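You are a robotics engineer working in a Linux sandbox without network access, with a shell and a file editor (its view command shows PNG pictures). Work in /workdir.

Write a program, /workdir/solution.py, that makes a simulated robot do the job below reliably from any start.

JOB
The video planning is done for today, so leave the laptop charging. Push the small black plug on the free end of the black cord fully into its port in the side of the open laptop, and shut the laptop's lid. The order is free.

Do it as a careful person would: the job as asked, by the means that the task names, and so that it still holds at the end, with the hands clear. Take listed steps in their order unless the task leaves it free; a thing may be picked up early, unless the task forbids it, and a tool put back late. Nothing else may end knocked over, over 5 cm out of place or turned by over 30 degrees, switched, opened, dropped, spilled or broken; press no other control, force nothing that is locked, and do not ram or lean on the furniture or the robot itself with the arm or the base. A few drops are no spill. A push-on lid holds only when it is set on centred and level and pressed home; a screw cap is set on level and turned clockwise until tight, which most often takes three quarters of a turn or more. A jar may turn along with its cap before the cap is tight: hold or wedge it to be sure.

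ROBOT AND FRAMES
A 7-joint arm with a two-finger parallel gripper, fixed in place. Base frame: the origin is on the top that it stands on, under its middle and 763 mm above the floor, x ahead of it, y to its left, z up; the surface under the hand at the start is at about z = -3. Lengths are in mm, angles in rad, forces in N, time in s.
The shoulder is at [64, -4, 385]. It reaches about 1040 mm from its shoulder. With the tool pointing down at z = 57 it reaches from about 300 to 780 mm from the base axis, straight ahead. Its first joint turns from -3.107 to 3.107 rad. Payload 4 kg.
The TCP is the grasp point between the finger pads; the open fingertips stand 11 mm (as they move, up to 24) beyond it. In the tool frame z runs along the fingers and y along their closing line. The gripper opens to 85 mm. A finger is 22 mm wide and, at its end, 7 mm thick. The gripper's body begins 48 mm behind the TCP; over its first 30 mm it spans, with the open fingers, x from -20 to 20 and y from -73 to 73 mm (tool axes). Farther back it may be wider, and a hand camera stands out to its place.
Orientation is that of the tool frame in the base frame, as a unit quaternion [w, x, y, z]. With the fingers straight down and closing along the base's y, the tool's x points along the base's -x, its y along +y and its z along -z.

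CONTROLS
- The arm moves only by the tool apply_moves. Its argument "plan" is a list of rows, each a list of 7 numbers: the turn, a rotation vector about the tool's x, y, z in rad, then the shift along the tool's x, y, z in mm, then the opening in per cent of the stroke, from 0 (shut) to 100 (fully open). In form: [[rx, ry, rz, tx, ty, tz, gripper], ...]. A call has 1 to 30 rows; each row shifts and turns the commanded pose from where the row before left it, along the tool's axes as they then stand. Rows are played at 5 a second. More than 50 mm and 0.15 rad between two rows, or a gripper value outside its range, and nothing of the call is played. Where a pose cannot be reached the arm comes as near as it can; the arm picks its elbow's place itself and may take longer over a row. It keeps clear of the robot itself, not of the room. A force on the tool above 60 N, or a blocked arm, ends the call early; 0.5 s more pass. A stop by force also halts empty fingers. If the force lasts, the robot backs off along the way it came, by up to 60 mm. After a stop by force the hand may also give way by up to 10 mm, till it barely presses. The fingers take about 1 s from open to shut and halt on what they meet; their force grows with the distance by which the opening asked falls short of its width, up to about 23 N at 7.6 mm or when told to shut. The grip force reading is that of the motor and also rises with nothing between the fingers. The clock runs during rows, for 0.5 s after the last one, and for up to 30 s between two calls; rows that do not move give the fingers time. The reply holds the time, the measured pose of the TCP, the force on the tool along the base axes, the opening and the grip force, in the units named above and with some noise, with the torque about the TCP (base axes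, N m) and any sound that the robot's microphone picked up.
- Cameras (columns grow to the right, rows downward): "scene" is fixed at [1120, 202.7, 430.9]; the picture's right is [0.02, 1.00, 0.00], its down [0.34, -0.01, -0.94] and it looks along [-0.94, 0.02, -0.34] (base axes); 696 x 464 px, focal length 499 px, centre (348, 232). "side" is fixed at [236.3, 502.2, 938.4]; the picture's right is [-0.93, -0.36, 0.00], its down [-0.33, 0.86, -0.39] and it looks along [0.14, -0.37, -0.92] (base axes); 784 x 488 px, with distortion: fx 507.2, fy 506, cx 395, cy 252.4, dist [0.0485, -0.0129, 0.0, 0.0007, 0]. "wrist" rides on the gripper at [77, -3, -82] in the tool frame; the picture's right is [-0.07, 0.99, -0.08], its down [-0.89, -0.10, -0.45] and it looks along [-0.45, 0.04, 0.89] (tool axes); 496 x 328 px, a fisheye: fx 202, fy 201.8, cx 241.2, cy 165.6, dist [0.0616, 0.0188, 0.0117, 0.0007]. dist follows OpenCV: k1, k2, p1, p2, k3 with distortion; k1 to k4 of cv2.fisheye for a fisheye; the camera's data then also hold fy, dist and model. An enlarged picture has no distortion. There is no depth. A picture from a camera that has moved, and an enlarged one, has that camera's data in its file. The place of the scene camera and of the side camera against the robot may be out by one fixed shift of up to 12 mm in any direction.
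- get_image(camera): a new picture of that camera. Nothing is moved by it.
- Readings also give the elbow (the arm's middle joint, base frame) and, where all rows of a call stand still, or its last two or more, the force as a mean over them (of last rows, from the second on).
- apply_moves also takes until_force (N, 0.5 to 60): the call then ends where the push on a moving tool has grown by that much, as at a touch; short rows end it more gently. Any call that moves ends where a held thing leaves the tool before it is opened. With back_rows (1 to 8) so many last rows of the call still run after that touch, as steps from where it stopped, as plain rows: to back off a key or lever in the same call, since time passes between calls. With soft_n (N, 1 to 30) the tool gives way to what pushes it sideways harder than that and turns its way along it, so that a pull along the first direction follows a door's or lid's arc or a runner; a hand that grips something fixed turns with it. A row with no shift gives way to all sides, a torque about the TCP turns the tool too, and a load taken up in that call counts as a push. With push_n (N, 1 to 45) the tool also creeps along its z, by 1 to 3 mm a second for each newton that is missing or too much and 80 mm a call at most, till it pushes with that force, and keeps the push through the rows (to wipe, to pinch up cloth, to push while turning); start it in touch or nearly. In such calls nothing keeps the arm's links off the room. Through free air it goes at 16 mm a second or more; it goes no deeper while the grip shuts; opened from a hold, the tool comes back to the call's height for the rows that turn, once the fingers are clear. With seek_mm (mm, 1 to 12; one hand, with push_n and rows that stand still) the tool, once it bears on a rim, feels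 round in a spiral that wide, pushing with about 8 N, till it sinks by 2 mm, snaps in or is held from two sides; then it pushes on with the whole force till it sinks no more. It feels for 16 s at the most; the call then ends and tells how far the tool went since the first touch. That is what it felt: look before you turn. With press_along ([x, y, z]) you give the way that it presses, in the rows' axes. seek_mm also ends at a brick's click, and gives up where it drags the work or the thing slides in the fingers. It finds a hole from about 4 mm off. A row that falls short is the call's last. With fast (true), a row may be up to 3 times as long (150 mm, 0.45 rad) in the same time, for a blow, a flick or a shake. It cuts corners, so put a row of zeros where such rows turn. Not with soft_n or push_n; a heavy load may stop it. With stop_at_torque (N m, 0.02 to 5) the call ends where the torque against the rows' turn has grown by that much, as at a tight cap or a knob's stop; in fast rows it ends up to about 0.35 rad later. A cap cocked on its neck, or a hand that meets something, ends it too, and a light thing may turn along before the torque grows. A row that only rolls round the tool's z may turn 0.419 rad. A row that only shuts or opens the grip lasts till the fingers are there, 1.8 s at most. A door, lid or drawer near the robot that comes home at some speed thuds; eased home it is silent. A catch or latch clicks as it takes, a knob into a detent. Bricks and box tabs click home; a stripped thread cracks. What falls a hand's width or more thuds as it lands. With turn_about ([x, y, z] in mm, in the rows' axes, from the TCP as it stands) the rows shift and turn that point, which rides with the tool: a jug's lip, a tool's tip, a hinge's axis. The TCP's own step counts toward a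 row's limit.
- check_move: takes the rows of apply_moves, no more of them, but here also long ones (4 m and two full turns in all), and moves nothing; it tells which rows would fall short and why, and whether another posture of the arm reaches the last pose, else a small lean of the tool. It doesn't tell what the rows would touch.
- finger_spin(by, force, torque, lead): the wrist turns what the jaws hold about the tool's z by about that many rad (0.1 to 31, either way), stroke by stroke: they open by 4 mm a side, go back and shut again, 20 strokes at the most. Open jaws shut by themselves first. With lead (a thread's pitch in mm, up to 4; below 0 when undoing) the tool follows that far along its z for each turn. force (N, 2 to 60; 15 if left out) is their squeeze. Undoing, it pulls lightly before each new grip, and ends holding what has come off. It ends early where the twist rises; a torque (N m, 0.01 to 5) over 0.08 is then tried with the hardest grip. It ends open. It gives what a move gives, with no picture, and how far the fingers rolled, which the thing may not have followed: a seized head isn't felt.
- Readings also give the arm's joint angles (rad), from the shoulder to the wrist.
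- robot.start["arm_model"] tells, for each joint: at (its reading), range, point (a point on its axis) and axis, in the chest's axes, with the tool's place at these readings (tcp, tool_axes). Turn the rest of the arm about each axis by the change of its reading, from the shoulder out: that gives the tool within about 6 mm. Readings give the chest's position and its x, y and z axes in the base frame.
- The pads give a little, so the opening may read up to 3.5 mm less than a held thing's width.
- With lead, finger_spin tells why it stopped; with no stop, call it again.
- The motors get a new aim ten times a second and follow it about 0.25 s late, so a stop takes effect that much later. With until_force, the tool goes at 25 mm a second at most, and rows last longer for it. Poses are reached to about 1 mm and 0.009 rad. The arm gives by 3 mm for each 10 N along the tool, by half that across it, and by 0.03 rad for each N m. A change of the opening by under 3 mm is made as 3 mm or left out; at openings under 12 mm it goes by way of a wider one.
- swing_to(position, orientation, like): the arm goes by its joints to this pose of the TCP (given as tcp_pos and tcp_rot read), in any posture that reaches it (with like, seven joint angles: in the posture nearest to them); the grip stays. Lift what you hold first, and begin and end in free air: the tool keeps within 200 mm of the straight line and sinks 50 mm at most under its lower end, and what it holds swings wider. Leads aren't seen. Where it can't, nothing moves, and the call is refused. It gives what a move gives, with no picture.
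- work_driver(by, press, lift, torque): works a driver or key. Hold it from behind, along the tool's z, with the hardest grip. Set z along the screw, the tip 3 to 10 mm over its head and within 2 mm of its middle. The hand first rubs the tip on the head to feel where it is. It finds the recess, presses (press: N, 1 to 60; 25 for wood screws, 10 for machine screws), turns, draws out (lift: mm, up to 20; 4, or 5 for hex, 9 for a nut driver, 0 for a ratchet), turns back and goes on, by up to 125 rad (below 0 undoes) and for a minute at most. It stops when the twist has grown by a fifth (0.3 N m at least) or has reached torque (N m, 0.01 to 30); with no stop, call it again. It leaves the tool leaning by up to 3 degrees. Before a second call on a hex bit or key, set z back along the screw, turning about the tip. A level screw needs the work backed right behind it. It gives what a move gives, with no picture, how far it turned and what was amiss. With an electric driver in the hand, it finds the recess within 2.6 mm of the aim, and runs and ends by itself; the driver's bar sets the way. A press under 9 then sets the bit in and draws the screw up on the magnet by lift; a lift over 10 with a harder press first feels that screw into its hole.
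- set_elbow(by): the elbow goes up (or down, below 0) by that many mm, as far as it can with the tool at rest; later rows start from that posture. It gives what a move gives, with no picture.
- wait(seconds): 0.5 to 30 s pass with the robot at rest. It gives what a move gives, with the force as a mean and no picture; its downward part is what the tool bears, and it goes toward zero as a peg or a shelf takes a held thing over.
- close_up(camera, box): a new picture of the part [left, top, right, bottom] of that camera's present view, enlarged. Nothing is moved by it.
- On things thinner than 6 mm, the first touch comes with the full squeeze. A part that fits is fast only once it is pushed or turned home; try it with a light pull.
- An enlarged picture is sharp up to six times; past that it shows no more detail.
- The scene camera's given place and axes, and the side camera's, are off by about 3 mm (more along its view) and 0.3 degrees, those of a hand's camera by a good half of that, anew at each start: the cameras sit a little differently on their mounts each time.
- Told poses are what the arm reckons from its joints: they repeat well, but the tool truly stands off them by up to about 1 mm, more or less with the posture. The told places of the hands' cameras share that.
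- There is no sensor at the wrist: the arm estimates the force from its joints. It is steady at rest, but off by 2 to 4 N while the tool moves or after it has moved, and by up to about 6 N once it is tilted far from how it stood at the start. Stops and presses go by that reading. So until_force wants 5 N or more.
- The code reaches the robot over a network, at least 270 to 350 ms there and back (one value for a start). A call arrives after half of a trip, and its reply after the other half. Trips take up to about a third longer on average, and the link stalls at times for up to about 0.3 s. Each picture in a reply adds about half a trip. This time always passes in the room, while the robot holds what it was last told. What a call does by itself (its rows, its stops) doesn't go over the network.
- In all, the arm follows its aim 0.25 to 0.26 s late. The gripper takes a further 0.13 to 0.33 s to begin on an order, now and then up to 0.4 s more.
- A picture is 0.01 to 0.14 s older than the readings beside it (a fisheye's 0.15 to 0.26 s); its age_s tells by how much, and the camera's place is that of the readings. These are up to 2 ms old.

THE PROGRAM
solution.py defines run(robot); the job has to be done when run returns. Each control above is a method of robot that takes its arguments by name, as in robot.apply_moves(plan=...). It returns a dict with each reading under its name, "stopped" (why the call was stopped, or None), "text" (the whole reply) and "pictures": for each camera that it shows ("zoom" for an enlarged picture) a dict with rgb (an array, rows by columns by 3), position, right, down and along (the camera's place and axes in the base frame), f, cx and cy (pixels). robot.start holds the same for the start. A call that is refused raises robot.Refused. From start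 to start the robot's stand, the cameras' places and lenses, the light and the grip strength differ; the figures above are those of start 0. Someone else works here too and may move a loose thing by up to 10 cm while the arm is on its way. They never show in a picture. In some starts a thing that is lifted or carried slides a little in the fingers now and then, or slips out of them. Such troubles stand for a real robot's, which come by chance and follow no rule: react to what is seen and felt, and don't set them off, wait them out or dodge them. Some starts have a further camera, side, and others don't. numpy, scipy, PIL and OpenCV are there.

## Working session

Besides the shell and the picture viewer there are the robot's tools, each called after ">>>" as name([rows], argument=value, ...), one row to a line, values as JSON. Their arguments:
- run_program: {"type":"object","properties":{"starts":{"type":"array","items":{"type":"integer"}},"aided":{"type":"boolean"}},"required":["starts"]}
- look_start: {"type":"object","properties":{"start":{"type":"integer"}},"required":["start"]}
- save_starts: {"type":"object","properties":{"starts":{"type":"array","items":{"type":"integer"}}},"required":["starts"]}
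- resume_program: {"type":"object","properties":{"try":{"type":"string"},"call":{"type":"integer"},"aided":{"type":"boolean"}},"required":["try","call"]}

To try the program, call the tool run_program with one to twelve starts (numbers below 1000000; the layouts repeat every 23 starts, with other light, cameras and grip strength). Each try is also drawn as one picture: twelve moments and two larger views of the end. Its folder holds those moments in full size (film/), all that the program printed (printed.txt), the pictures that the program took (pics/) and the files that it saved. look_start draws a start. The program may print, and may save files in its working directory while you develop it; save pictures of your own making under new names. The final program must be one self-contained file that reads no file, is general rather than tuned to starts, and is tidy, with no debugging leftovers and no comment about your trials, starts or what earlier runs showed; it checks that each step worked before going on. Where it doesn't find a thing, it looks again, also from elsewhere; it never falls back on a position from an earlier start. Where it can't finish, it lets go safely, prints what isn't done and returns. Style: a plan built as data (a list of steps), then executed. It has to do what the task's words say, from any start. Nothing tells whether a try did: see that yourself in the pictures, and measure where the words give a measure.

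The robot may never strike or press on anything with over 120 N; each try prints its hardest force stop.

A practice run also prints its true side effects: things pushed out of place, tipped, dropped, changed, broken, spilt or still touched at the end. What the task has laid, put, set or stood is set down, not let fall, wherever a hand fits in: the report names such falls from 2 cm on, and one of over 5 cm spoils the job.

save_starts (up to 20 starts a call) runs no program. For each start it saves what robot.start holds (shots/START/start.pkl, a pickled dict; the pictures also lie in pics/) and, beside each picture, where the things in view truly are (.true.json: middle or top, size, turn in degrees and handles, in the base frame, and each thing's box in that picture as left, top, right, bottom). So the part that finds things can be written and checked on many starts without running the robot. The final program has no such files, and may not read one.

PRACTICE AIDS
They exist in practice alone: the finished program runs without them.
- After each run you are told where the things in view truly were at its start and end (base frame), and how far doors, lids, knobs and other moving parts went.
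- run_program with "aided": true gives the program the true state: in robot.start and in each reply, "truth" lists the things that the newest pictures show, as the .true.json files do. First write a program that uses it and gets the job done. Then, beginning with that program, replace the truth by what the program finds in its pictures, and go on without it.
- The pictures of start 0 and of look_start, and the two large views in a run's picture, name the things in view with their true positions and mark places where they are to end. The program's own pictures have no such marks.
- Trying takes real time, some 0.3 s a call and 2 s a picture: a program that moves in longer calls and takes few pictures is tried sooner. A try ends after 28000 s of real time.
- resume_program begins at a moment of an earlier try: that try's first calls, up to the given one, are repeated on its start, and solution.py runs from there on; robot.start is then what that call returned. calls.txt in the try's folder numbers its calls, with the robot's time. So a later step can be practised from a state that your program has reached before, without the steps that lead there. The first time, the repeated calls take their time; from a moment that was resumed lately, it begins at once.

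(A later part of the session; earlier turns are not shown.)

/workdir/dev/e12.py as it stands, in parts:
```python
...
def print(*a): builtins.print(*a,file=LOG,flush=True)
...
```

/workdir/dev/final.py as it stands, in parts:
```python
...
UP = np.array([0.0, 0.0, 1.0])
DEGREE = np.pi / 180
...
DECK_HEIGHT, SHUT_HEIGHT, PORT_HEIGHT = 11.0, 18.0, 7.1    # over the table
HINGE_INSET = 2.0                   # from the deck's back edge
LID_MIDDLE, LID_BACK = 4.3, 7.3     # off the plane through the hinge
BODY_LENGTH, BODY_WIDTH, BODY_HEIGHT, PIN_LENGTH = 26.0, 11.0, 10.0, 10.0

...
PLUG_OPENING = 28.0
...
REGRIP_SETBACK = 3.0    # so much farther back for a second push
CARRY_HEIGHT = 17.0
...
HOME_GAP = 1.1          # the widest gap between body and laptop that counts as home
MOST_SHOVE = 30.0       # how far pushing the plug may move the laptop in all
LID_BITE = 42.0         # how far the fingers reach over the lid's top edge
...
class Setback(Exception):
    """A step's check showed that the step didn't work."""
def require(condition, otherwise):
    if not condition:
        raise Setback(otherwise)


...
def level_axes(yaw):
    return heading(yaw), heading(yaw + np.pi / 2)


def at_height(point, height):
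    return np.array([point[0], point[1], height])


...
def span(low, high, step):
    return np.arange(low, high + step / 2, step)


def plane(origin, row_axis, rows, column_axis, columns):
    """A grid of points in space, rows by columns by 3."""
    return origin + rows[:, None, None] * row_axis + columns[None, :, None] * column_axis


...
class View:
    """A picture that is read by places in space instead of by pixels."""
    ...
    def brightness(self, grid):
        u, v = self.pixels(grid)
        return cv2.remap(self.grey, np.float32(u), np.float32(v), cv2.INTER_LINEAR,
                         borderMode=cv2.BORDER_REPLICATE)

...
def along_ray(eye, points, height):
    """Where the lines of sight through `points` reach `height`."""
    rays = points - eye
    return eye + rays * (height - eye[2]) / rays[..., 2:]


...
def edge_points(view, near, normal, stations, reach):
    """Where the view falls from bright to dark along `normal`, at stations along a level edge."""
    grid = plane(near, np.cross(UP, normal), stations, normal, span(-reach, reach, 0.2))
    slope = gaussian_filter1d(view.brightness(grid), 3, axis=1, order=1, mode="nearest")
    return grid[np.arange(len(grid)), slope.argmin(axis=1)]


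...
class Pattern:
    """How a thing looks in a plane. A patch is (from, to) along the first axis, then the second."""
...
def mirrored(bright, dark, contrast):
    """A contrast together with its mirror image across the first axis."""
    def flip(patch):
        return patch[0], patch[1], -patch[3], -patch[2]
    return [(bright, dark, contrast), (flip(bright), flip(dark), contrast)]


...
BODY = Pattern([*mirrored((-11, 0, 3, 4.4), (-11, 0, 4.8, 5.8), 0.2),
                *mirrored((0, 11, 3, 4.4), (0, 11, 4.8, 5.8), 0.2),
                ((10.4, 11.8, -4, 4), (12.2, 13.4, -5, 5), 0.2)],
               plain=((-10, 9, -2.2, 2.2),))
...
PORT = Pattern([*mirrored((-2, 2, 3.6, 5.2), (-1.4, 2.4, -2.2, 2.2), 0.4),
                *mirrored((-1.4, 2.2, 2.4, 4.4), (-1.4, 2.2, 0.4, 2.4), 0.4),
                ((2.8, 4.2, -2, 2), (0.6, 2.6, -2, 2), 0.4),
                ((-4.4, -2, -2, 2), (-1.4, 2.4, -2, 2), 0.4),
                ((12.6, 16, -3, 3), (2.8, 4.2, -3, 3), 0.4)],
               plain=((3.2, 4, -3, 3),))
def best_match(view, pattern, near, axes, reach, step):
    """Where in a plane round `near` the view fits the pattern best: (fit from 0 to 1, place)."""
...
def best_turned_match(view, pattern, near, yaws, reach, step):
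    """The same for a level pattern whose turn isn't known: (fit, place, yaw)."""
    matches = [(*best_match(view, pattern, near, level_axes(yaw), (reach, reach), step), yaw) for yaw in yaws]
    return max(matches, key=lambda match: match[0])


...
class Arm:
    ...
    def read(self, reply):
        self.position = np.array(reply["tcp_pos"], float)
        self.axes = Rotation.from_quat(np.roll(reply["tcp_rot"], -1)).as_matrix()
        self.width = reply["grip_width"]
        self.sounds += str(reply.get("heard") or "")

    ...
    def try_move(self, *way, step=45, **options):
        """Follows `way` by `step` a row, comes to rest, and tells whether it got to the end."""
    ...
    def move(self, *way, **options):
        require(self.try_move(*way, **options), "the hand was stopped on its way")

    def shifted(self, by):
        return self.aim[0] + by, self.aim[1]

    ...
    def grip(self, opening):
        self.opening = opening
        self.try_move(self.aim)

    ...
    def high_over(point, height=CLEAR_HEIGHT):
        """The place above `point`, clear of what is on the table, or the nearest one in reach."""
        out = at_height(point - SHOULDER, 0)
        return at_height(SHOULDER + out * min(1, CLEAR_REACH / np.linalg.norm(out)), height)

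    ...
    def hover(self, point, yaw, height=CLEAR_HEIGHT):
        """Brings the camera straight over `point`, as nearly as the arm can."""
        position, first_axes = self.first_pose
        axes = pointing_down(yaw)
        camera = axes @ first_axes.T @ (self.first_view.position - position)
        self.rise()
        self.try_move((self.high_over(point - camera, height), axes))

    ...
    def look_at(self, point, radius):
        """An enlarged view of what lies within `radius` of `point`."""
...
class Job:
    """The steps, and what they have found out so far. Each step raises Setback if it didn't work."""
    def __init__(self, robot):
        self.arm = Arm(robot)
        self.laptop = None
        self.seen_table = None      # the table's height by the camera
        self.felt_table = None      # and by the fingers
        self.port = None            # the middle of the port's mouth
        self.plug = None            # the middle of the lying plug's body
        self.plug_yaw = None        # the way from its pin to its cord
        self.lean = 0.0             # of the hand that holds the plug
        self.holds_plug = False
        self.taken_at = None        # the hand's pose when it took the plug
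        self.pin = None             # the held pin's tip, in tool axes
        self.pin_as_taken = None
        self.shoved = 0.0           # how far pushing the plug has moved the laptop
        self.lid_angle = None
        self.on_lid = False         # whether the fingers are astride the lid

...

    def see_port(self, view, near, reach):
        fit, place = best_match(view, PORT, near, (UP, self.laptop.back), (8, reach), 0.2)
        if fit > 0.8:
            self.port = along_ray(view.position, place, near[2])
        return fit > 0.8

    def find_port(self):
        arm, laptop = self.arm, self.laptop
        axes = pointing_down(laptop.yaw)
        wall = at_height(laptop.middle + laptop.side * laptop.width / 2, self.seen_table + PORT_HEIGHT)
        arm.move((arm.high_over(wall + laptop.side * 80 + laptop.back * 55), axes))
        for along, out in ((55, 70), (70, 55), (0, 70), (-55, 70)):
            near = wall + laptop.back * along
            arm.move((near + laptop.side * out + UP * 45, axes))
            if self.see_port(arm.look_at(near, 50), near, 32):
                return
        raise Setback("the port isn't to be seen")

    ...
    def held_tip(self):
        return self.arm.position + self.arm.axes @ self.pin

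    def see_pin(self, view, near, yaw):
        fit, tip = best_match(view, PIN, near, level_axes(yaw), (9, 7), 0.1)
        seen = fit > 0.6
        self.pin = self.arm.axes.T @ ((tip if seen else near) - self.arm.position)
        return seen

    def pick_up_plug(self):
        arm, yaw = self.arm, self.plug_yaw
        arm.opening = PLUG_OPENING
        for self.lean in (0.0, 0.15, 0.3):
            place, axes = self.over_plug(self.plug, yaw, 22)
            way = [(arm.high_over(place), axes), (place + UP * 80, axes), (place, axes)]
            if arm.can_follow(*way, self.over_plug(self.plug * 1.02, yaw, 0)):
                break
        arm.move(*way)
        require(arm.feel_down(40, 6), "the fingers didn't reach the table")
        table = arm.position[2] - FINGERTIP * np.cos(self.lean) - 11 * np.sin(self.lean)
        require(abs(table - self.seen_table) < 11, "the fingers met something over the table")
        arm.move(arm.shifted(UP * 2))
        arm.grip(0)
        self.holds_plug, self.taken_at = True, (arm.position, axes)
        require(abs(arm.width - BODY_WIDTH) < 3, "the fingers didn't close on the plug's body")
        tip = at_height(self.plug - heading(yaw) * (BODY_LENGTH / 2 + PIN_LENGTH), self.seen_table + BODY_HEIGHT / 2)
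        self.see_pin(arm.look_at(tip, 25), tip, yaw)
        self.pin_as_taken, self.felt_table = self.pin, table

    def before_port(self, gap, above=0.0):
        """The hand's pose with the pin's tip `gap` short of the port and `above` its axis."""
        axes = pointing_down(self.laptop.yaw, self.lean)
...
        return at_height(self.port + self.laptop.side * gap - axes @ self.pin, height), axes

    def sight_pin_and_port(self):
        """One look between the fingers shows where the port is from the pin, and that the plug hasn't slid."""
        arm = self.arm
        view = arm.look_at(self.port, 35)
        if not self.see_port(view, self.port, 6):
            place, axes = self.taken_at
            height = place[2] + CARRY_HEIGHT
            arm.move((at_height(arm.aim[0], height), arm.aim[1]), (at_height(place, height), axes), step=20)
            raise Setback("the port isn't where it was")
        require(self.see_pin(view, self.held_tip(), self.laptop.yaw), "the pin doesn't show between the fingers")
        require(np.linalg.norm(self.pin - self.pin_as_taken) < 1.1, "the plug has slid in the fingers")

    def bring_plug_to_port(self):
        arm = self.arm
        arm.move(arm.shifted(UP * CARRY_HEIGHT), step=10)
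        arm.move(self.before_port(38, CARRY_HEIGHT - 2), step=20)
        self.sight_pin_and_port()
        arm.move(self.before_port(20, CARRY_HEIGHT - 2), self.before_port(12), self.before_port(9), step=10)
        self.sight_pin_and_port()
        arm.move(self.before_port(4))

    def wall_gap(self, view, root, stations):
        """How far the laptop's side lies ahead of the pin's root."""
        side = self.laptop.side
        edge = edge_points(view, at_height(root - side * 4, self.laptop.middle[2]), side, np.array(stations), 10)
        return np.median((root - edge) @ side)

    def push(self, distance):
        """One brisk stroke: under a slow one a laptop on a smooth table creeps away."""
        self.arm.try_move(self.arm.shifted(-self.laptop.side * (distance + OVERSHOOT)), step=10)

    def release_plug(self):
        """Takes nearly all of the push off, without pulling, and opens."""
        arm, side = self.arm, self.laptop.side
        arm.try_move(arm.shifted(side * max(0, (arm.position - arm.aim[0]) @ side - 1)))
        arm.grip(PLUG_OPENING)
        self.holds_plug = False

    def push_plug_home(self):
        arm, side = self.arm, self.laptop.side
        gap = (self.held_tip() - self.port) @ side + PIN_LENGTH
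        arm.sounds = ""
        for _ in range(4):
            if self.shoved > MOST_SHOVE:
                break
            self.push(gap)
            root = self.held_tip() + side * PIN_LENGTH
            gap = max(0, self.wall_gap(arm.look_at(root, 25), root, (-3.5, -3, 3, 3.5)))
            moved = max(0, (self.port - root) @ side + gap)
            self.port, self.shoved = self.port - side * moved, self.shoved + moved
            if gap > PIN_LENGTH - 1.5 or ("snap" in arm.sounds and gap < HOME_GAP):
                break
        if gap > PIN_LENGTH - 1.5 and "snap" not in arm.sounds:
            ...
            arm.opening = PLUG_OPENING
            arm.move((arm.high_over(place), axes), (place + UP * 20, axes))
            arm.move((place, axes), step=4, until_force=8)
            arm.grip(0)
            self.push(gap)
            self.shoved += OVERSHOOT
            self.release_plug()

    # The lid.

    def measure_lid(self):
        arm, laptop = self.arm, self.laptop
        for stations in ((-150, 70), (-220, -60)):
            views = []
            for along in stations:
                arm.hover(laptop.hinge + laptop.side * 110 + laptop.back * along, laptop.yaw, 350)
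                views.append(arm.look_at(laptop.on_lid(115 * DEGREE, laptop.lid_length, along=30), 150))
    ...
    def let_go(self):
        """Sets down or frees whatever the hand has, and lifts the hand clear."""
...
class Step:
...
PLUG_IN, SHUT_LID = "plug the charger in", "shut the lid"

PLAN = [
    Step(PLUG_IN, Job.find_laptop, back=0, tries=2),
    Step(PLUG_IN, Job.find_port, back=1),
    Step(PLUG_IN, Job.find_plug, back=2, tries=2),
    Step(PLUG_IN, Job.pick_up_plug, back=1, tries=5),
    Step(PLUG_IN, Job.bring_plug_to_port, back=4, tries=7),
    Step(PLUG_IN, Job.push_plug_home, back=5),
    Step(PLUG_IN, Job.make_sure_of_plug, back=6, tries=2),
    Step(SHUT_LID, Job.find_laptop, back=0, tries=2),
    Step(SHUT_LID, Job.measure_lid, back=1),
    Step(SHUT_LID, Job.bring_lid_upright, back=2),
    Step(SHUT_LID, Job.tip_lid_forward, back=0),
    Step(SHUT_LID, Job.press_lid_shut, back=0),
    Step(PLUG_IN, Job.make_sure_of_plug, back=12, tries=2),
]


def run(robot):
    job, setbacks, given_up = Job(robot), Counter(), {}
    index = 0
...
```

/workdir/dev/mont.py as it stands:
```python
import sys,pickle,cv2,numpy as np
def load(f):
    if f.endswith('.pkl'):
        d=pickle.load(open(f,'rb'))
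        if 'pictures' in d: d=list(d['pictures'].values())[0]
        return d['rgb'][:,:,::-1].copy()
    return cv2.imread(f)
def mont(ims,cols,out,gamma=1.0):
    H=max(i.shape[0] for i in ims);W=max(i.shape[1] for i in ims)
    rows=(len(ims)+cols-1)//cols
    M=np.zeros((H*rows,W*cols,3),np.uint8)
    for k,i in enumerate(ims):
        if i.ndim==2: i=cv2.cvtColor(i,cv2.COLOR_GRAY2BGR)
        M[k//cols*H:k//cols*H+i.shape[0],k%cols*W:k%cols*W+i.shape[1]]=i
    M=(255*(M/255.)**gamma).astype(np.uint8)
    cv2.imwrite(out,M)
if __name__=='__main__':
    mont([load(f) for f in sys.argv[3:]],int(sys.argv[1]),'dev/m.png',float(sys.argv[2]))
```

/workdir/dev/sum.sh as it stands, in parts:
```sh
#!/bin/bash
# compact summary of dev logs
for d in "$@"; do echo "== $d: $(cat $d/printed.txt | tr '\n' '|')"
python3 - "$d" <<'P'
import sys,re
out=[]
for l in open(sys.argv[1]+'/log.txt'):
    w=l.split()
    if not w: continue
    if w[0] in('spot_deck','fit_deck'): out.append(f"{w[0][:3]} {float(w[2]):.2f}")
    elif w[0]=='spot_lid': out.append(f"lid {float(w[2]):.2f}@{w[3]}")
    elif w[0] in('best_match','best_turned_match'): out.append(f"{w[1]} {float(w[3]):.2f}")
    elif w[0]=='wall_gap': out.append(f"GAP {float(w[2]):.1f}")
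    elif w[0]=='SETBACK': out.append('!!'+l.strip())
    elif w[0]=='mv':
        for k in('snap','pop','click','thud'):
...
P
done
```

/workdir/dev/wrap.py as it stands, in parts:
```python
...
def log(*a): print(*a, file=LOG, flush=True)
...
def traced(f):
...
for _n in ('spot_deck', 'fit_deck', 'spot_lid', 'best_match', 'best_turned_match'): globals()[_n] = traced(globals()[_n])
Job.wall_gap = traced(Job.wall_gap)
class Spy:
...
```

View /workdir/dev/m.png

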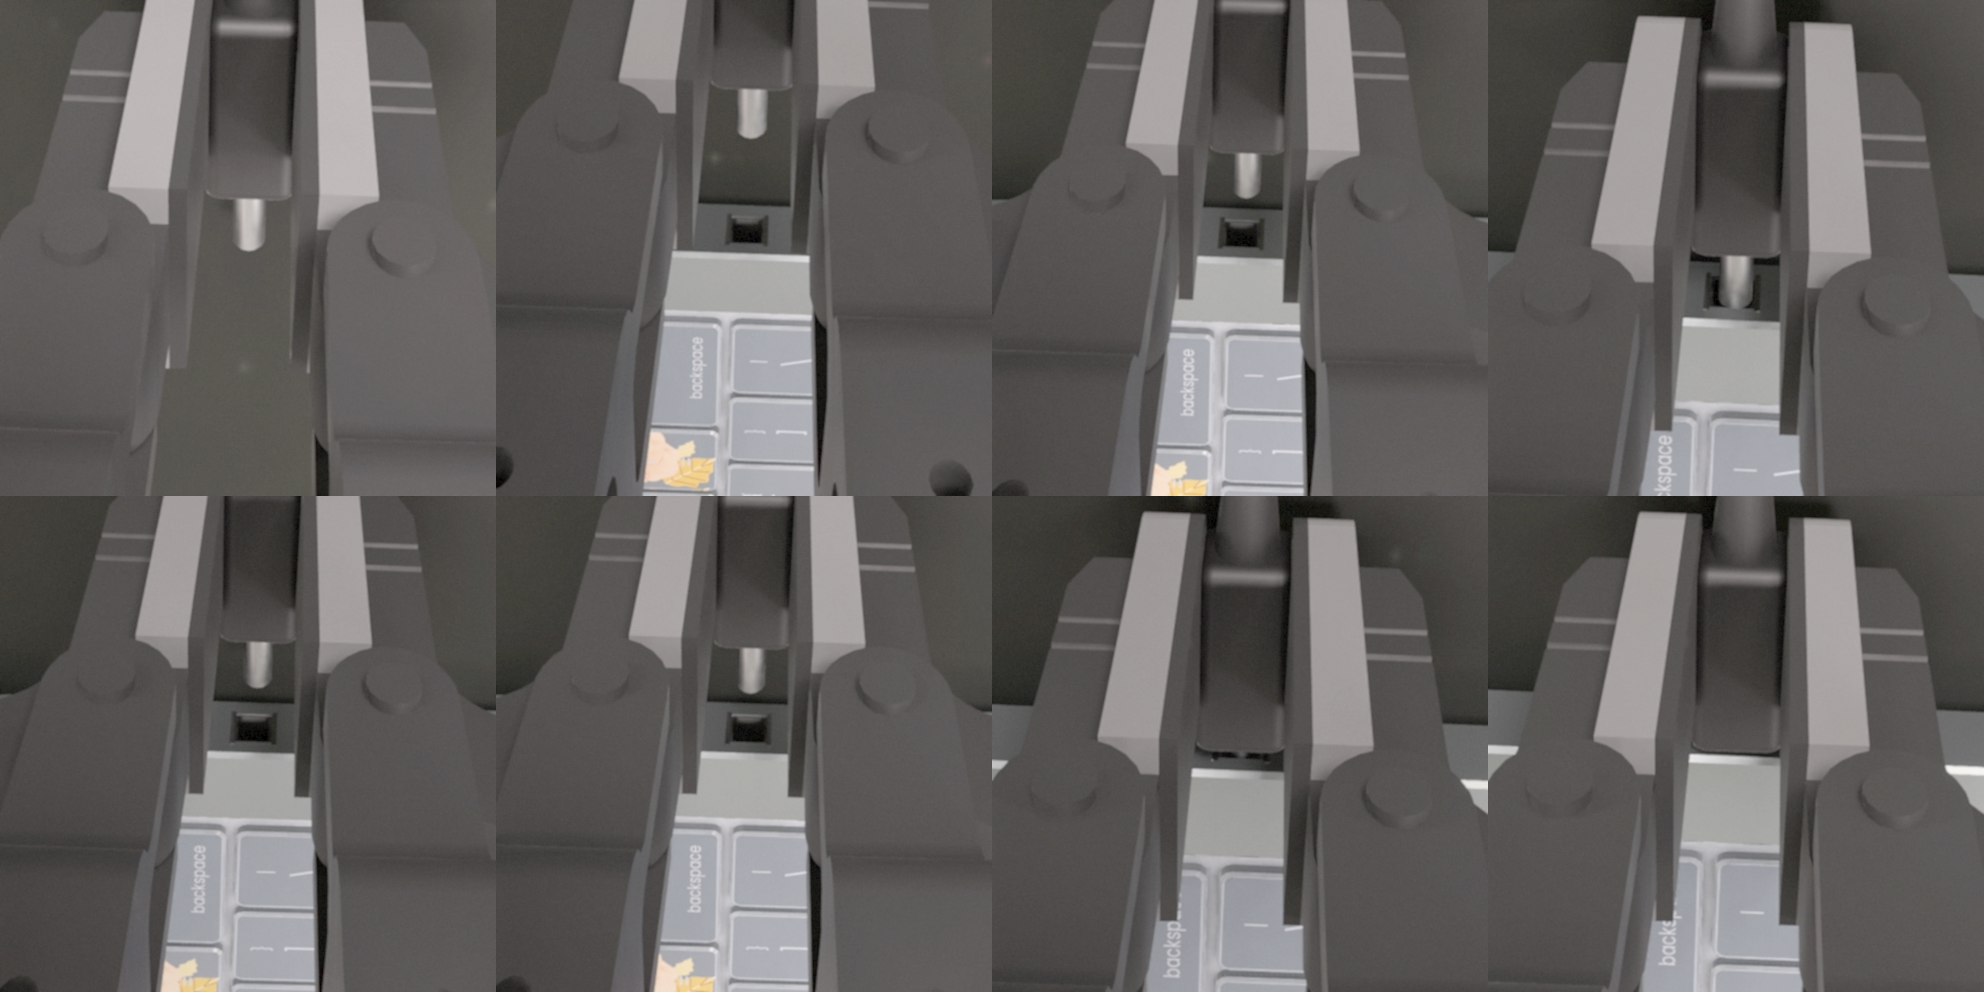

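```bash
cd /workdir && cat > dev/zstat.py <<'E'
import sys,re,numpy as np
def P(l):
    m=re.findall(r'\[([^\]]*)\]',l); return np.array(eval(m[0])),np.array(eval(m[1]))
for d in sys.argv[1:]:
    L=open(d+'/log.txt').read().split('\n')
    for i,l in enumerate(L):
        if l.startswith('bring_plug'):
            g=[P(x) for x in L[i-3:i] if ' mv ' in x][-1]
        if l.startswith('push_plug'):
            b=P(L[i-1]); j=i+1; M=[]
            while L[j].startswith('  '):
                if ' mv ' in L[j]: M.append(P(L[j]))
                j+=1
            if 'SETBACK' in ''.join(L[i:j]): print(d[-9:],'MISS before %.1f push %.1f'%(b[0][2]-g[0][2],M[0][0][2]-g[0][2])); continue
            z0=g[0][2]
            print(d[-9:],'before %.1f push %.1f relief %.1f open %.1f | dz %.1f dy %.1f dF'%(b[0][2]-z0,M[0][0][2]-z0,M[-2][0][2]-z0,M[-1][0][2]-z0,M[-2][0][2]-M[-1][0][2],M[-2][0][1]-M[-1][0][1]),np.round(M[-2][1]-M[-1][1],1))
E
python3 dev/zstat.py runs/020_* runs/022_* runs/023_*
```

```text
20_start0 before 2.1 push 1.7 relief 1.5 open 1.6 | dz -0.1 dy 1.0 dF [ 2.2  1.2 -1.1]
20_start1 before 2.7 push 1.9 relief 1.8 open 1.8 | dz 0.0 dy -0.1 dF [ 3.2 -0.3 -1.4]
20_start3 before 2.0 push 1.9 relief 1.9 open 1.8 | dz 0.1 dy -0.8 dF [ 3.6  0.9 -1.2]
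2_start10 before 1.9 push 1.7 relief 1.6 open 1.6 | dz 0.0 dy -0.4 dF [ 2.5  0.1 -2.5]
2_start13 before 2.1 push 1.5 relief 1.4 open 2.4 | dz -1.0 dy -1.2 dF [ 3.5 -0.3 -1.9]
2_start14 before 1.5 push 2.0 relief 1.7 open 1.7 | dz 0.0 dy -0.5 dF [ 3.6 -0.5  1.1]
2_start15 before 2.1 push 1.3 relief 1.2 open 2.2 | dz -1.0 dy -0.9 dF [ 4.2 -0.6 -1.5]
2_start16 before 2.8 push 1.3 relief 1.1 open 1.6 | dz -0.5 dy -0.6 dF [ 1.1  1.6 -2.2]
2_start47 before 2.3 push 1.6 relief 1.4 open 2.2 | dz -0.8 dy -0.5 dF [ 4.6 -0.7 -1.2]
_start109 before 1.3 push 1.9 relief 1.8 open 1.8 | dz 0.0 dy 0.0 dF [ 2.9  0.  -1.6]
_start110 before 1.3 push 1.5 relief 1.3 open 1.5 | dz -0.2 dy -0.7 dF [ 2.4 -1.3 -1. ]
_start111 before 1.9 push 1.5 relief 1.2 open 1.2 | dz 0.0 dy 0.0 dF [ 3.5  0.  -1.7]
_start112 before 2.1 push 2.3 relief 2.1 open 1.9 | dz 0.2 dy -0.8 dF [ 3.  -1.  -0.5]
_start113 before 2.4 push 2.3 relief 2.1 open 2.1 | dz 0.0 dy -0.8 dF [ 2.   1.4 -3.8]
_start114 before 1.9 push 1.8 relief 1.5 open 1.5 | dz 0.0 dy 0.0 dF [ 4.2  0.2 -1.9]
_start117 MISS before 2.1 push 2.5
_start117 before 2.3 push 1.4 relief 1.5 open 2.4 | dz -0.9 dy 0.1 dF [ 0.5 -0.3 -2.5]
_start119 before 2.1 push 1.9 relief 1.8 open 1.8 | dz 0.0 dy -0.6 dF [ 3.4 -1.  -2.1]
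_start120 before 1.8 push 2.5 relief 2.2 open 2.1 | dz 0.1 dy 0.1 dF [ 3.  -0.8 -1.2]
_start121 before 2.6 push 1.5 relief 1.3 open 2.2 | dz -0.9 dy -0.4 dF [ 2.  -0.6 -1.9]
_start122 before 1.6 push 1.6 relief 1.4 open 1.5 | dz -0.1 dy -1.3 dF [ 3.5 -0.9  0.4]
_start123 before 1.4 push 1.5 relief 1.3 open 1.2 | dz 0.1 dy 0.2 dF [ 4.   0.2 -1.7]
```

```bash
cd /workdir && grep -A22 "^pick_up_plug" runs/023_start113/log.txt | cut -c1-100 | sed -n '5,6p;13,18p'; grep -m1 fit_deck runs/023_start113/log.txt; cat > dev/e21.py <<'E'

def run(robot):
    robot = Spy(robot)
    job = Job(robot); arm = job.arm
    for s in PLAN[:5]: s.action(job)
    side, back = job.laptop.side, job.laptop.back
    z0 = job.taken_at[0][2]
    def probe(dy, dz):
        def at(g):
            p, a = job.before_port(g, dz - 2.1); return p + back*dy, a
        arm.move(at(8), at(2), step=10); p1 = arm.position.copy(); t1 = job.held_tip() - job.port
        arm.move(at(-4), step=3); t2 = job.held_tip() - job.port; p2 = arm.position.copy()
        root = job.held_tip() + side*PIN_LENGTH
        gap = job.wall_gap(arm.look_at(root, 25), root, (-3.5, -3, 3, 3.5))
        log(f'PROBE dy {dy:4.1f} dz {dz:4.1f} | before y {t1@back:5.2f} z {p1[2]-z0:4.1f} | after x {t2@side:5.1f} y {t2@back:5.2f} z {p2[2]-z0:4.1f} gap {gap:.1f}')
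        arm.move(at(6), step=5)
    for dz in (1.3, 0.7, 0.1, -0.5, -1.1, -1.7, 1.9, 2.5, 3.1, 3.7): probe(0, dz)
    for dy in (0.6, 1.2, 1.8, 2.4, -0.6, -1.2, -1.8, -2.4): probe(dy, 1.3)
    arm.move(job.before_port(25)); job.let_go()
E
cat dev/final.py dev/wrap.py dev/e21.py > solution.py
```

```text
      mv [651.0, 263.3, 17.5] F [0.9, 0.4, 0.0] w 11.2  
    best_match PIN v8 0.974 [626.82 274.75   2.22] [ 0.26 -1.03  0.  ]
    best_match PORT v10 0.926 [515.19 298.77   4.52] [ 0.01 -0.2   0.2 ]
    best_match PIN v10 0.983 [523.62 299.57   4.08] [-0.4   0.09  0.  ]
      mv [545.2, 300.3, 19.9] F [1.1, 2.1, -1.2] w 10.8  
push_plug_home t 49.0 
      mv [527.8, 299.0, 19.8] F [10.0, 2.2, -3.5] w 10.8 snap 
    wall_gap v11 -0.200 
    fit_deck v4 1.000 hinge [357.97 337.67   8.22] yaw 1.77 304.7x209.9 
```

>>> resume_program(try="023_start113", call=2)

```text
start 113: the program ran to its end; ended at 156 s after 104 calls; force stops 0; side effects: none; picture: runs/024_start113/film.png
truly, at the start (base frame, mm): charging plug middle [650.0, 268.0, -2.0], turned 62.0 degrees; laptop lid middle [360.0, 394.0, 94.0], turned to 117.6 degrees (shut 0.0, open 127.0); sealed resin bottle middle [606.0, 5.0, 68.0], turned -140.0 degrees; sealed hardener bottle middle [327.0, -17.0, 68.0], turned 125.0 degrees; lid middle [675.0, 107.0, -1.0], turned -19.0 degrees; usb stick middle [611.0, 202.0, -3.0], turned 84.0 degrees; right arrow key middle [493.0, 238.0, 4.0], slid to -0.0 (shut 0.0, open 1.0); down arrow key middle [474.0, 233.0, 4.0], slid to -0.0 (shut 0.0, open 1.0); up arrow key middle [474.0, 242.0, 4.0], slid to -0.0 (shut 0.0, open 1.0); left arrow key middle [455.0, 237.0, 4.0], slid to -0.0 (shut 0.0, open 1.0); felt pen middle [694.0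, 164.0, -2.0], turned -19.0 degrees; delete key middle [436.0, 236.0, 4.0], slid to -0.0 (shut 0.0, open 1.0); right shift key middle [480.0, 256.0, 4.0], slid to -0.0 (shut 0.0, open 1.0); trackpad middle [366.0, 179.0, 3.0], slid to -0.0 (shut 0.0, open 1.0); right alt key middle [415.0, 235.0, 4.0], slid to -0.0 (shut 0.0, open 1.0); slash key middle [450.0, 255.0, 4.0], slid to -0.0 (shut 0.0, open 1.0)
truly, at the end (base frame, mm): charging plug middle [562.0, 302.0, -2.0], turned 85.0 degrees; laptop charging port middle [513.0, 302.0, -1.0], turned 92.0 degrees; laptop lid middle [358.0, 397.0, 92.0], turned to 119.1 degrees (shut 0.0, open 127.0); backslash key middle [490.0, 295.0, 4.0], slid to -0.0 (shut 0.0, open 1.0); power key middle [489.0, 327.0, 4.0], slid to -0.0 (shut 0.0, open 1.0); backspace key middle [485.0, 313.0, 4.0], slid to -0.0 (shut 0.0, open 1.0); enter key middle [484.0, 276.0, 4.0], slid to -0.0 (shut 0.0, open 1.0); right bracket key middle [471.0, 294.0, 4.0], slid to -0.0 (shut 0.0, open 1.0); right arrow key middle [492.0, 240.0, 4.0], slid to -0.0 (shut 0.0, open 1.0); right shift key middle [480.0, 258.0, 4.0], slid to -0.0 (shut 0.0, open 1.0); volume up key middle [470.0, 327.0, 4.0], slid to -0.0 (shut 0.0, open 1.0); equals key middle [461.0, 312.0, 4.0], slid to -0.0 (shut 0.0, open 1.0); up arrow key middle [473.0, 243.0, 4.0], slid to -0.0 (shut 0.0, open 1.0); quote key middle [458.0, 275.0, 4.0], slid to -0.0 (shut 0.0, open 1.0); left bracket key middle [452.0, 293.0, 4.0], slid to -0.0 (shut 0.0, open 1.0); down arrow key middle [474.0, 234.0, 4.0], slid to -0.0 (shut 0.0, open 1.0)
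truly, parts that move: laptop lid turns from 0 (shut) to 127 (open) degrees: 117.6 at the start, 117.6 to 119.1 on the way, 119.1 at the end; right arrow key slides from 0 (shut) to 1 (open) mm: -0 at the start, -0 to -0 on the way, -0 at the end; down arrow key slides from 0 (shut) to 1 (open) mm: -0 at the start, -0 to -0 on the way, -0 at the end; up arrow key slides from 0 (shut) to 1 (open) mm: -0 at the start, -0 to -0 on the way, -0 at the end; left arrow key slides from 0 (shut) to 1 (open) mm: -0 at the start, -0 to -0 on the way, -0 at the end; delete key slides from 0 (shut) to 1 (open) mm: -0 at the start, -0 to -0 on the way, -0 at the end; right shift key slides from 0 (shut) to 1 (open) mm: -0 at the start, -0 to -0 on the way, -0 at the end; trackpad slides from 0 (shut) to 1 (open) mm: -0 at the start, -0 to -0 on the way, -0 at the end
```

```bash
cd /workdir && cp dev/final.py solution.py; d=$(ls -d runs/024*); grep PROBE $d/log.txt; grep -B2 PROBE $d/log.txt | grep mv | cut -d F -f2 | cut -d w -f1 | tr '\n' ' '
```

```text
PROBE dy  0.0 dz  1.3 | before y  0.20 z  1.3 | after x  -2.9 y  0.46 z  1.9 gap 7.4
PROBE dy  0.0 dz  0.7 | before y  0.08 z  1.0 | after x  -3.3 y  0.63 z  1.7 gap 6.8
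PROBE dy  0.0 dz  0.1 | before y  0.18 z  1.4 | after x  -3.1 y  0.77 z  1.7 gap 7.2
PROBE dy  0.0 dz -0.5 | before y  0.56 z  1.0 | after x  -0.6 y  0.58 z  0.8 gap 10.4
PROBE dy  0.0 dz -1.1 | before y  0.60 z  1.0 | after x  -0.6 y  0.63 z  1.3 gap 10.4
PROBE dy  0.0 dz -1.7 | before y  1.20 z  1.0 | after x  -0.6 y  0.58 z  1.0 gap 10.0
PROBE dy  0.0 dz  1.9 | before y -0.41 z  1.1 | after x  -3.6 y  0.63 z  2.0 gap 7.0
PROBE dy  0.0 dz  2.5 | before y  0.27 z  2.2 | after x  -4.1 y  0.74 z  1.8 gap 6.6
PROBE dy  0.0 dz  3.1 | before y  0.48 z  2.9 | after x  -4.3 y  0.60 z  2.1 gap 6.5
PROBE dy  0.0 dz  3.7 | before y  0.43 z  3.5 | after x  -0.6 y  0.18 z  4.7 gap 10.5
PROBE dy  0.6 dz  1.3 | before y  0.76 z  1.1 | after x  -3.7 y  0.59 z  1.7 gap 7.0
PROBE dy  1.2 dz  1.3 | before y  1.64 z  1.2 | after x  -4.4 y  0.91 z  1.7 gap 6.4
PROBE dy  1.8 dz  1.3 | before y  2.04 z  1.3 | after x  -4.0 y  1.40 z  1.8 gap 6.6
PROBE dy  2.4 dz  1.3 | before y  3.26 z  1.0 | after x  -4.4 y  1.98 z  1.8 gap 6.6
PROBE dy -0.6 dz  1.3 | before y -0.05 z  1.1 | after x  -0.9 y -0.71 z  2.6 gap 10.0
PROBE dy -1.2 dz  1.3 | before y -0.85 z  1.2 | after x  -0.9 y -1.21 z  1.7 gap 10.4
PROBE dy -1.8 dz  1.3 | before y -1.36 z  1.4 | after x  -0.9 y -1.51 z  2.0 gap 10.5
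PROBE dy -2.4 dz  1.3 | before y -2.36 z  1.5 | after x  -1.1 y -2.30 z  1.7 gap 10.0
 [3.0, -0.2, 3.6]   [5.0, 2.4, 1.8]   [4.4, 1.0, 3.4]   [4.7, 0.2, 3.2]   [6.8, 0.2, 3.6]   [6.7, -0.2, 3.2]   [2.1, 0.9, 0.7]   [3.4, 2.7, -0.7]   [3.6, 2.1, -3.4]   [6.5, 1.0, -3.1]   [2.3, -0.7, 0.9]   [4.5, -1.1, 0.3]   [2.9, -1.5, 3.5]   [4.4, -2.1, 0.5]   [7.7, -0.2, -3.2]   [8.3, 1.3, -0.4]   [7.3, 0.4, -2.0]   [6.8, 0.7, -1.9]  
```

```bash
cd /workdir; grep -E "PORT|PIN" runs/024_start113/log.txt | cut -c1-90; cat > dev/t8.py <<'E'
import sys,pickle,re; sys.path.insert(0,'dev')
from final import *
import mont
L=open('runs/024_start113/log.txt').read()
port=np.array(re.findall(r'PORT v\d+ \S+ \[([^\]]*)\]',L)[-1].split(),float); n0=int(re.findall(r'PORT v(\d+)',L)[-1])
a,b=level_axes(1.77*DEGREE); ims=[]
for n in [0,1,4,10,12,14,15,16]:
    d=pickle.load(open(f'runs/024_start113/v{n0+n}.pkl','rb')); v=View(d['pictures']['zoom'])
    g=v.brightness(plane(port,a,span(-6,14,0.05),b,span(-6,6,0.05)))
    im=cv2.cvtColor(np.uint8(255*(g/255)**0.5),cv2.COLOR_GRAY2BGR)
    im[::4,120]=(0,0,255)
    ims.append(im)
mont.mont(ims,8,'dev/m.png')
E
python3 dev/t8.py
```

```text
    best_match PORT v5 0.963 [511.67 298.58   2.06] [-0.13  4.4  -1.6 ]
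    best_match PIN v8 0.974 [625.82 274.48   1.56] [-0.81 -1.16  0.  ]
    best_match PORT v9 0.963 [513.43 299.04   3.26] [-0.01  0.4  -0.4 ]
    best_match PIN v9 0.969 [552.24 299.96  18.46] [ 0.51 -0.28  0.  ]
    best_match PORT v10 0.961 [513.93 298.87   3.46] [ 0.01 -0.2  -0.2 ]
    best_match PIN v10 0.977 [523.63 300.17   2.86] [0.29 0.31 0.  ]
```

View /workdir/dev/m.png

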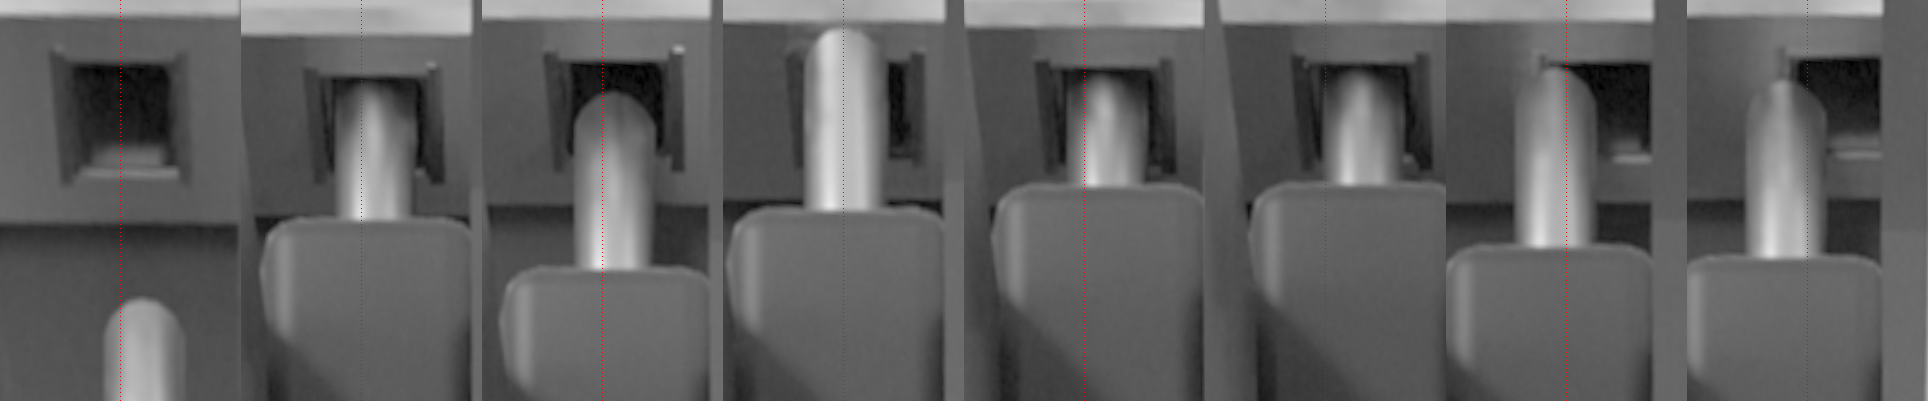

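```bash
cd /workdir && cp dev/final.py dev/final_v1.py && python3 - <<'E'
s=open('dev/final.py').read()
def rep(a,b,n=1):
    global s
    assert s.count(a)==n,(a,s.count(a))
    s=s.replace(a,b)
def between(a,b,new):
    global s
    i=s.index(a); j=s.index(b,i); s=s[:i]+new+s[j:]
rep("""HINGE_INSET = 2.0                   # from the deck's back edge
""","""HINGE_INSET = 2.0                   # from the deck's back edge
LID_INSET = 0.4                     # of the shut lid's top from the deck's side
""")
rep("""CARRY_HEIGHT = 17.0
""","""CARRY_HEIGHT = 17.0
PORT_RISE = 1.2         # how much higher the hand is at the port than where it took the plug
ENTERED_GAP = 8.3       # the widest gap between body and laptop with the pin's tip in the port
""")
rep("# the widest gap between body and laptop that counts as home","# and with the plug home")
rep("""OVERSHOOT = 8.0         # the arm is springy, so aiming this far past home makes the push
HOME_GAP = 1.1          # and with the plug home
""","""HOME_GAP = 1.1          # and with the plug home
OVERSHOOT = 8.0         # the arm is springy, so aiming this far past home makes the push
""")
between("    def see_port(","    def find_port",'''    def see_port(self, view, near, reach, least_fit):
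        fit, place = best_match(view, PORT, near, (UP, self.laptop.back), (8, reach), 0.2)
        if fit > least_fit:
            self.port = along_ray(view.position, place, near[2])
        return fit > least_fit

''')
rep("near, 32):","near, 32, 0.8):")
rep("""        self.see_pin(arm.look_at(tip, 25), tip, yaw)
        self.pin_as_taken, self.felt_table = self.pin, table
""","""        self.pin_leeway = 1.1 if self.see_pin(arm.look_at(tip, 25), tip, yaw) else 7.0
        self.pin_as_taken, self.felt_table = self.pin, table
""")
rep("""        self.pin_as_taken = None
""","""        self.pin_as_taken = None
        self.pin_leeway = None      # how far from there it may show without having slid
        self.gap = None             # between the plug's body and the laptop
""")
rep("height = self.taken_at[0][2] + PORT_HEIGHT - BODY_HEIGHT / 2 + above","height = self.taken_at[0][2] + PORT_RISE + above")
rep("self.see_port(view, self.port, 6):","self.see_port(view, self.port, 6, 0.65):")
rep("< 1.1, \"the plug has slid","< self.pin_leeway, \"the plug has slid")
between("    def bring_plug_to_port(","    # The lid.",'''    def bring_plug_to_port(self):
        arm = self.arm
        arm.move(arm.shifted(UP * CARRY_HEIGHT), step=10)
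        arm.move(self.before_port(38, CARRY_HEIGHT - PORT_RISE), step=20)
        self.sight_pin_and_port()
        arm.move(self.before_port(20, CARRY_HEIGHT - PORT_RISE))

    def note_gap(self, view, root, stations):
        """Measures how far the laptop's side lies ahead of the pin's root, and so how far the laptop has slid."""
        side = self.laptop.side
        edge = edge_points(view, at_height(root - side * 4, self.laptop.middle[2]), side, np.array(stations), 10)
        self.gap = max(0, np.median((root - edge) @ side) - (LID_INSET if self.lid_angle == 0 else 0))
        slid = (self.port - root) @ side + self.gap
        self.port, self.shoved = self.port - side * slid, self.shoved + slid

    def push(self, distance):
        """One brisk stroke: under a slow one a laptop on a smooth table creeps away."""
        self.arm.try_move(self.arm.shifted(-self.laptop.side * distance))

    def push_and_look(self, distance):
        self.push(distance)
        root = self.held_tip() + self.laptop.side * PIN_LENGTH
        self.note_gap(self.arm.look_at(root, 25), root, (-3.5, -3, 3, 3.5))

    def enter_port(self):
        """Feeds in just the pin's tip, so that a miss doesn't shove the laptop; after one, aims higher or lower."""
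        arm = self.arm
        arm.sounds = ""
        for above in (0.0, 0.9, -0.7, 1.8):
            arm.move(self.before_port(9, above), step=7)
            self.sight_pin_and_port()
            require(self.shoved < MOST_SHOVE, "the laptop keeps sliding away")
            arm.move(self.before_port(3, above))
            self.push_and_look(8)
            if self.gap < ENTERED_GAP:
                return
        arm.move(self.before_port(25), step=7)
        raise Setback("the pin didn't enter the port")

    def release_plug(self):
        """Takes nearly all of the push off, without pulling, and opens."""
        arm, side = self.arm, self.laptop.side
        arm.try_move(arm.shifted(side * max(0, (arm.position - arm.aim[0]) @ side - 1)))
        arm.grip(PLUG_OPENING)
        self.holds_plug = False

    def push_plug_home(self):
        for _ in range(3):
            self.push_and_look(self.gap + OVERSHOOT)
            if ("snap" in self.arm.sounds and self.gap < HOME_GAP) or self.shoved > MOST_SHOVE:
                break
        self.release_plug()

    def make_sure_of_plug(self):
        """Checks from above that the body lies against the laptop, and pushes again if it doesn't."""
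        arm, laptop = self.arm, self.laptop
        for pushes_left in (2, 1, 0):
            arm.hover(self.port, laptop.yaw)
            near = self.port + laptop.side * BODY_LENGTH / 2 + UP * (BODY_HEIGHT / 2 - 1)
            view = arm.look_at(near, 60)
            fit, body, _ = best_turned_match(view, BODY, near, laptop.yaw + span(-6, 6, 1) * DEGREE, 25, 0.2)
            require(fit > 0.6, "the plug isn't at the port")
            self.port = self.port + laptop.back * ((body - near) @ laptop.back)
            self.note_gap(view, body - laptop.side * BODY_LENGTH / 2, (-12, -10, -8, 8, 10, 12))
            if self.gap < HOME_GAP:
                return
            require(pushes_left and self.gap < ENTERED_GAP and self.shoved < MOST_SHOVE, "the plug isn't fully in")
            place, axes = self.before_port(self.gap - PIN_LENGTH + REGRIP_SETBACK)
            arm.opening = PLUG_OPENING
            arm.move((arm.high_over(place), axes), (place + UP * 20, axes))
            arm.move((place, axes), step=4, until_force=8)
            arm.grip(0)
            self.push(self.gap + OVERSHOOT)
            self.release_plug()

''')
between("PLAN = [","def run(",'''PLAN = [
    Step(PLUG_IN, Job.find_laptop, back=0, tries=2),
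    Step(PLUG_IN, Job.find_port, back=1),
    Step(PLUG_IN, Job.find_plug, back=2, tries=2),
    Step(PLUG_IN, Job.pick_up_plug, back=1, tries=5),
    Step(PLUG_IN, Job.bring_plug_to_port, back=4, tries=7),
    Step(PLUG_IN, Job.enter_port, back=5, tries=5),
    Step(PLUG_IN, Job.push_plug_home, back=6),
    Step(PLUG_IN, Job.make_sure_of_plug, back=7, tries=2),
    Step(SHUT_LID, Job.find_laptop, back=0, tries=2),
    Step(SHUT_LID, Job.measure_lid, back=1),
    Step(SHUT_LID, Job.bring_lid_upright, back=2),
    Step(SHUT_LID, Job.tip_lid_forward, back=0),
    Step(SHUT_LID, Job.press_lid_shut, back=0),
    Step(PLUG_IN, Job.make_sure_of_plug, back=13, tries=2),
]


''')
open('dev/final.py','w').write(s)
w=open('dev/wrap.py').read()
w=w.replace("Job.wall_gap = traced(Job.wall_gap)","""_ng = Job.note_gap
def wall_gap(job, *a): _ng(job, *a); return float(job.gap), float(job.shoved)
Job.note_gap = traced(wall_gap)""")
open('dev/wrap.py','w').write(w)
E
sed -i 's|out.append(f"GAP {float(w\[2\]):.1f}")|out.append(f"GAP {float(w[2]):.1f}/{float(w[-1]):.0f}")|' dev/sum.sh
python3 -m pyflakes dev/final.py 2>/dev/null; cat dev/final.py dev/wrap.py > solution.py;  python3 dev/mont.py 3 1 runs/023_start120/v8.pkl runs/023_start111/v8.pkl runs/023_start120/v9.pkl
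```

```text
(no output)
```

View /workdir/dev/m.png

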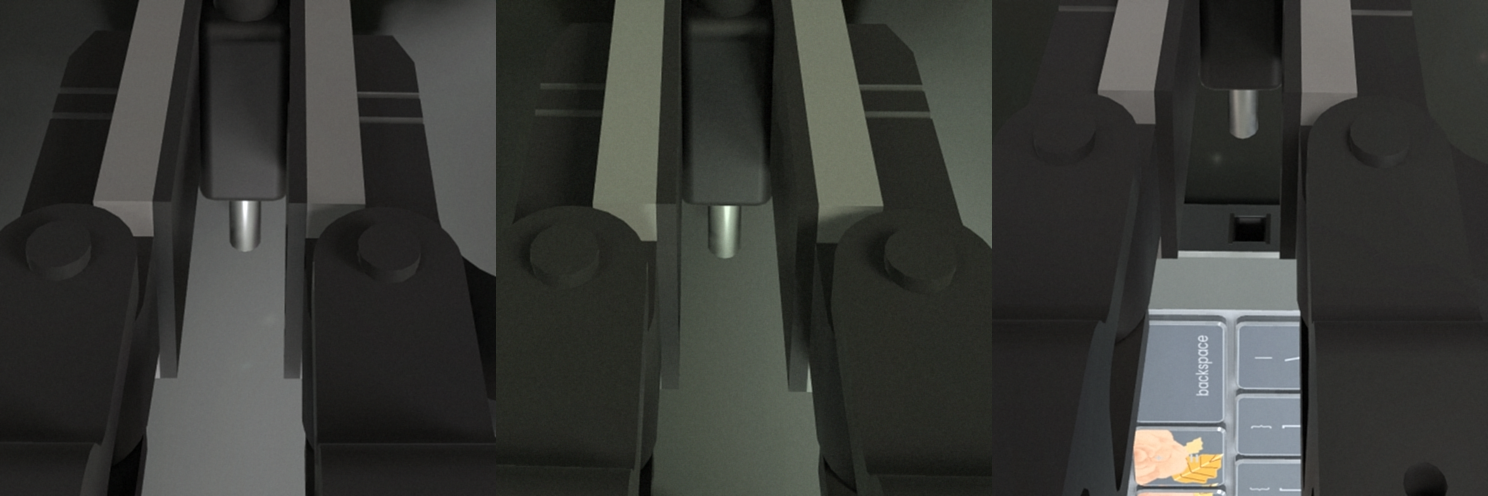

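```bash
cd /workdir && cat > dev/t9.py <<'E'
import sys,pickle,re,glob; sys.path.insert(0,'dev')
from final import *
G = Pattern([*mirrored((3.6, 5.6, 2.4, 4), (6, 8, 2.4, 4), 0.4),
             *mirrored((0.5, 5, 2, 3), (0.5, 5, 1.3, 1.9), 0.15),
             ((3.6, 5.6, -0.8, 0.8), (6, 8, -0.8, 0.8), 0.5)])
def vec(s): return np.array(s.split(),float)
for d in sorted(glob.glob('runs/02[023]_*')):
    L=open(d+'/log.txt').read()
    pyaw=float(re.findall(r'PLUG v\d+ \S+ \[[^\]]*\] (\S+)',L)[1]); lyaw=float(re.findall(r'fit_deck.* yaw (\S+)',L)[0])*DEGREE
    out=d[-8:]; ref=[]
    for k,(n,f,p,df) in enumerate(re.findall(r'PIN v(\d+) (\S+) \[([^\]]*)\] \[([^\]]*)\]',L)[:2]):
        v=View(pickle.load(open(f'{d}/v{n}.pkl','rb'))['pictures']['zoom']); ax=level_axes(pyaw if k==0 else lyaw)
        near=vec(p)-vec(df)
        g,q=best_match(v,G,near,ax,(9,7),0.1)
        ref.append((np.array(ax)@(q-v.position),np.array(ax)@(vec(p)-v.position),float(f),g))
    r=ref[1][1]
    print(out,' | '.join(f'PIN {f:.2f} {np.round(b-r,1)} G {g:.2f} {np.round(a-r,1)}' for a,b,f,g in ref))
E
python3 dev/t9.py
```

```text
0_start0 PIN 0.73 [-0.1  0.8] G 0.30 [-0.2  0.9] | PIN 0.96 [0. 0.] G 0.28 [3.4 3.8]
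0_start1 PIN 0.96 [-0.2  0.5] G 0.38 [ 2.8 -2.3] | PIN 0.97 [0. 0.] G 0.49 [2.1 3.2]
0_start3 PIN 0.96 [-0.4 -1. ] G 0.35 [ 1.4 -3. ] | PIN 0.97 [0. 0.] G 0.53 [3. 4.]
_start10 PIN 0.76 [-0.4  0.6] G 0.46 [-0.2  0.7] | PIN 0.96 [0. 0.] G 0.21 [ 8.6 -1.6]
_start13 PIN 0.94 [ 0.2 -0.3] G 0.32 [2.7 3.1] | PIN 0.96 [0. 0.] G 0.53 [2.4 4.1]
_start14 PIN 0.95 [-0.7 -0.9] G 0.28 [-1.1  2.7] | PIN 0.98 [0. 0.] G 0.36 [3.5 3.6]
_start15 PIN 0.95 [1.  1.6] G 0.30 [4.  3.3] | PIN 0.98 [0. 0.] G 0.43 [3.6 4. ]
_start16 PIN 0.83 [0.2 0. ] G 0.22 [8.8 4.8] | PIN 0.97 [0. 0.] G 0.43 [3.2 3.7]
_start47 PIN 0.95 [-0.1 -1.5] G 0.23 [8.2 0.9] | PIN 0.94 [0. 0.] G 0.45 [3.  3.7]
start109 PIN 0.85 [0.  0.1] G 0.42 [2.1 4.4] | PIN 0.97 [0. 0.] G 0.28 [ 3.5 -3.4]
start110 PIN 0.87 [-0.4 -1.3] G 0.44 [1.4 0.4] | PIN 0.95 [0. 0.] G 0.43 [2.3 3.7]
start111 PIN 0.71 [0.5 0.8] G 0.64 [2.2 4.8] | PIN 0.96 [0. 0.] G 0.20 [8.3 0.8]
start112 PIN 0.93 [-1.  -0.3] G 0.32 [-1.1  3. ] | PIN 0.96 [0. 0.] G 0.39 [3.3 3.1]
start113 PIN 0.97 [-0.6 -0.5] G 0.32 [ 2.8 -4.5] | PIN 0.97 [0. 0.] G 0.18 [7.3 0.4]
start114 PIN 0.93 [0.2 0.1] G 0.31 [0.2 3.7] | PIN 0.96 [0. 0.] G 0.26 [3.5 3.2]
start117 PIN 0.97 [-0.   0.2] G 0.31 [3.5 3.9] | PIN 0.98 [0. 0.] G 0.40 [3.4 3.5]
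start119 PIN 0.96 [-0.5 -0.4] G 0.35 [ 2.9 -3.9] | PIN 0.96 [0. 0.] G 0.28 [3.6 3.1]
start120 PIN 0.46 [-0.2 -0.4] G 0.73 [ 0.8 -0.1] | PIN 0.94 [0. 0.] G 0.46 [2.1 4.3]
start121 PIN 0.92 [ 0.3 -0.5] G 0.28 [5.6 2.6] | PIN 0.96 [0. 0.] G 0.41 [2.5 4.4]
start122 PIN 0.96 [-0.8  0.9] G 0.22 [10.9 -0.5] | PIN 0.96 [0. 0.] G 0.15 [5.1 3.1]
start123 PIN 0.72 [0.3 1. ] G 0.45 [0.3 1.1] | PIN 0.98 [0. 0.] G 0.39 [3.3 4. ]
```

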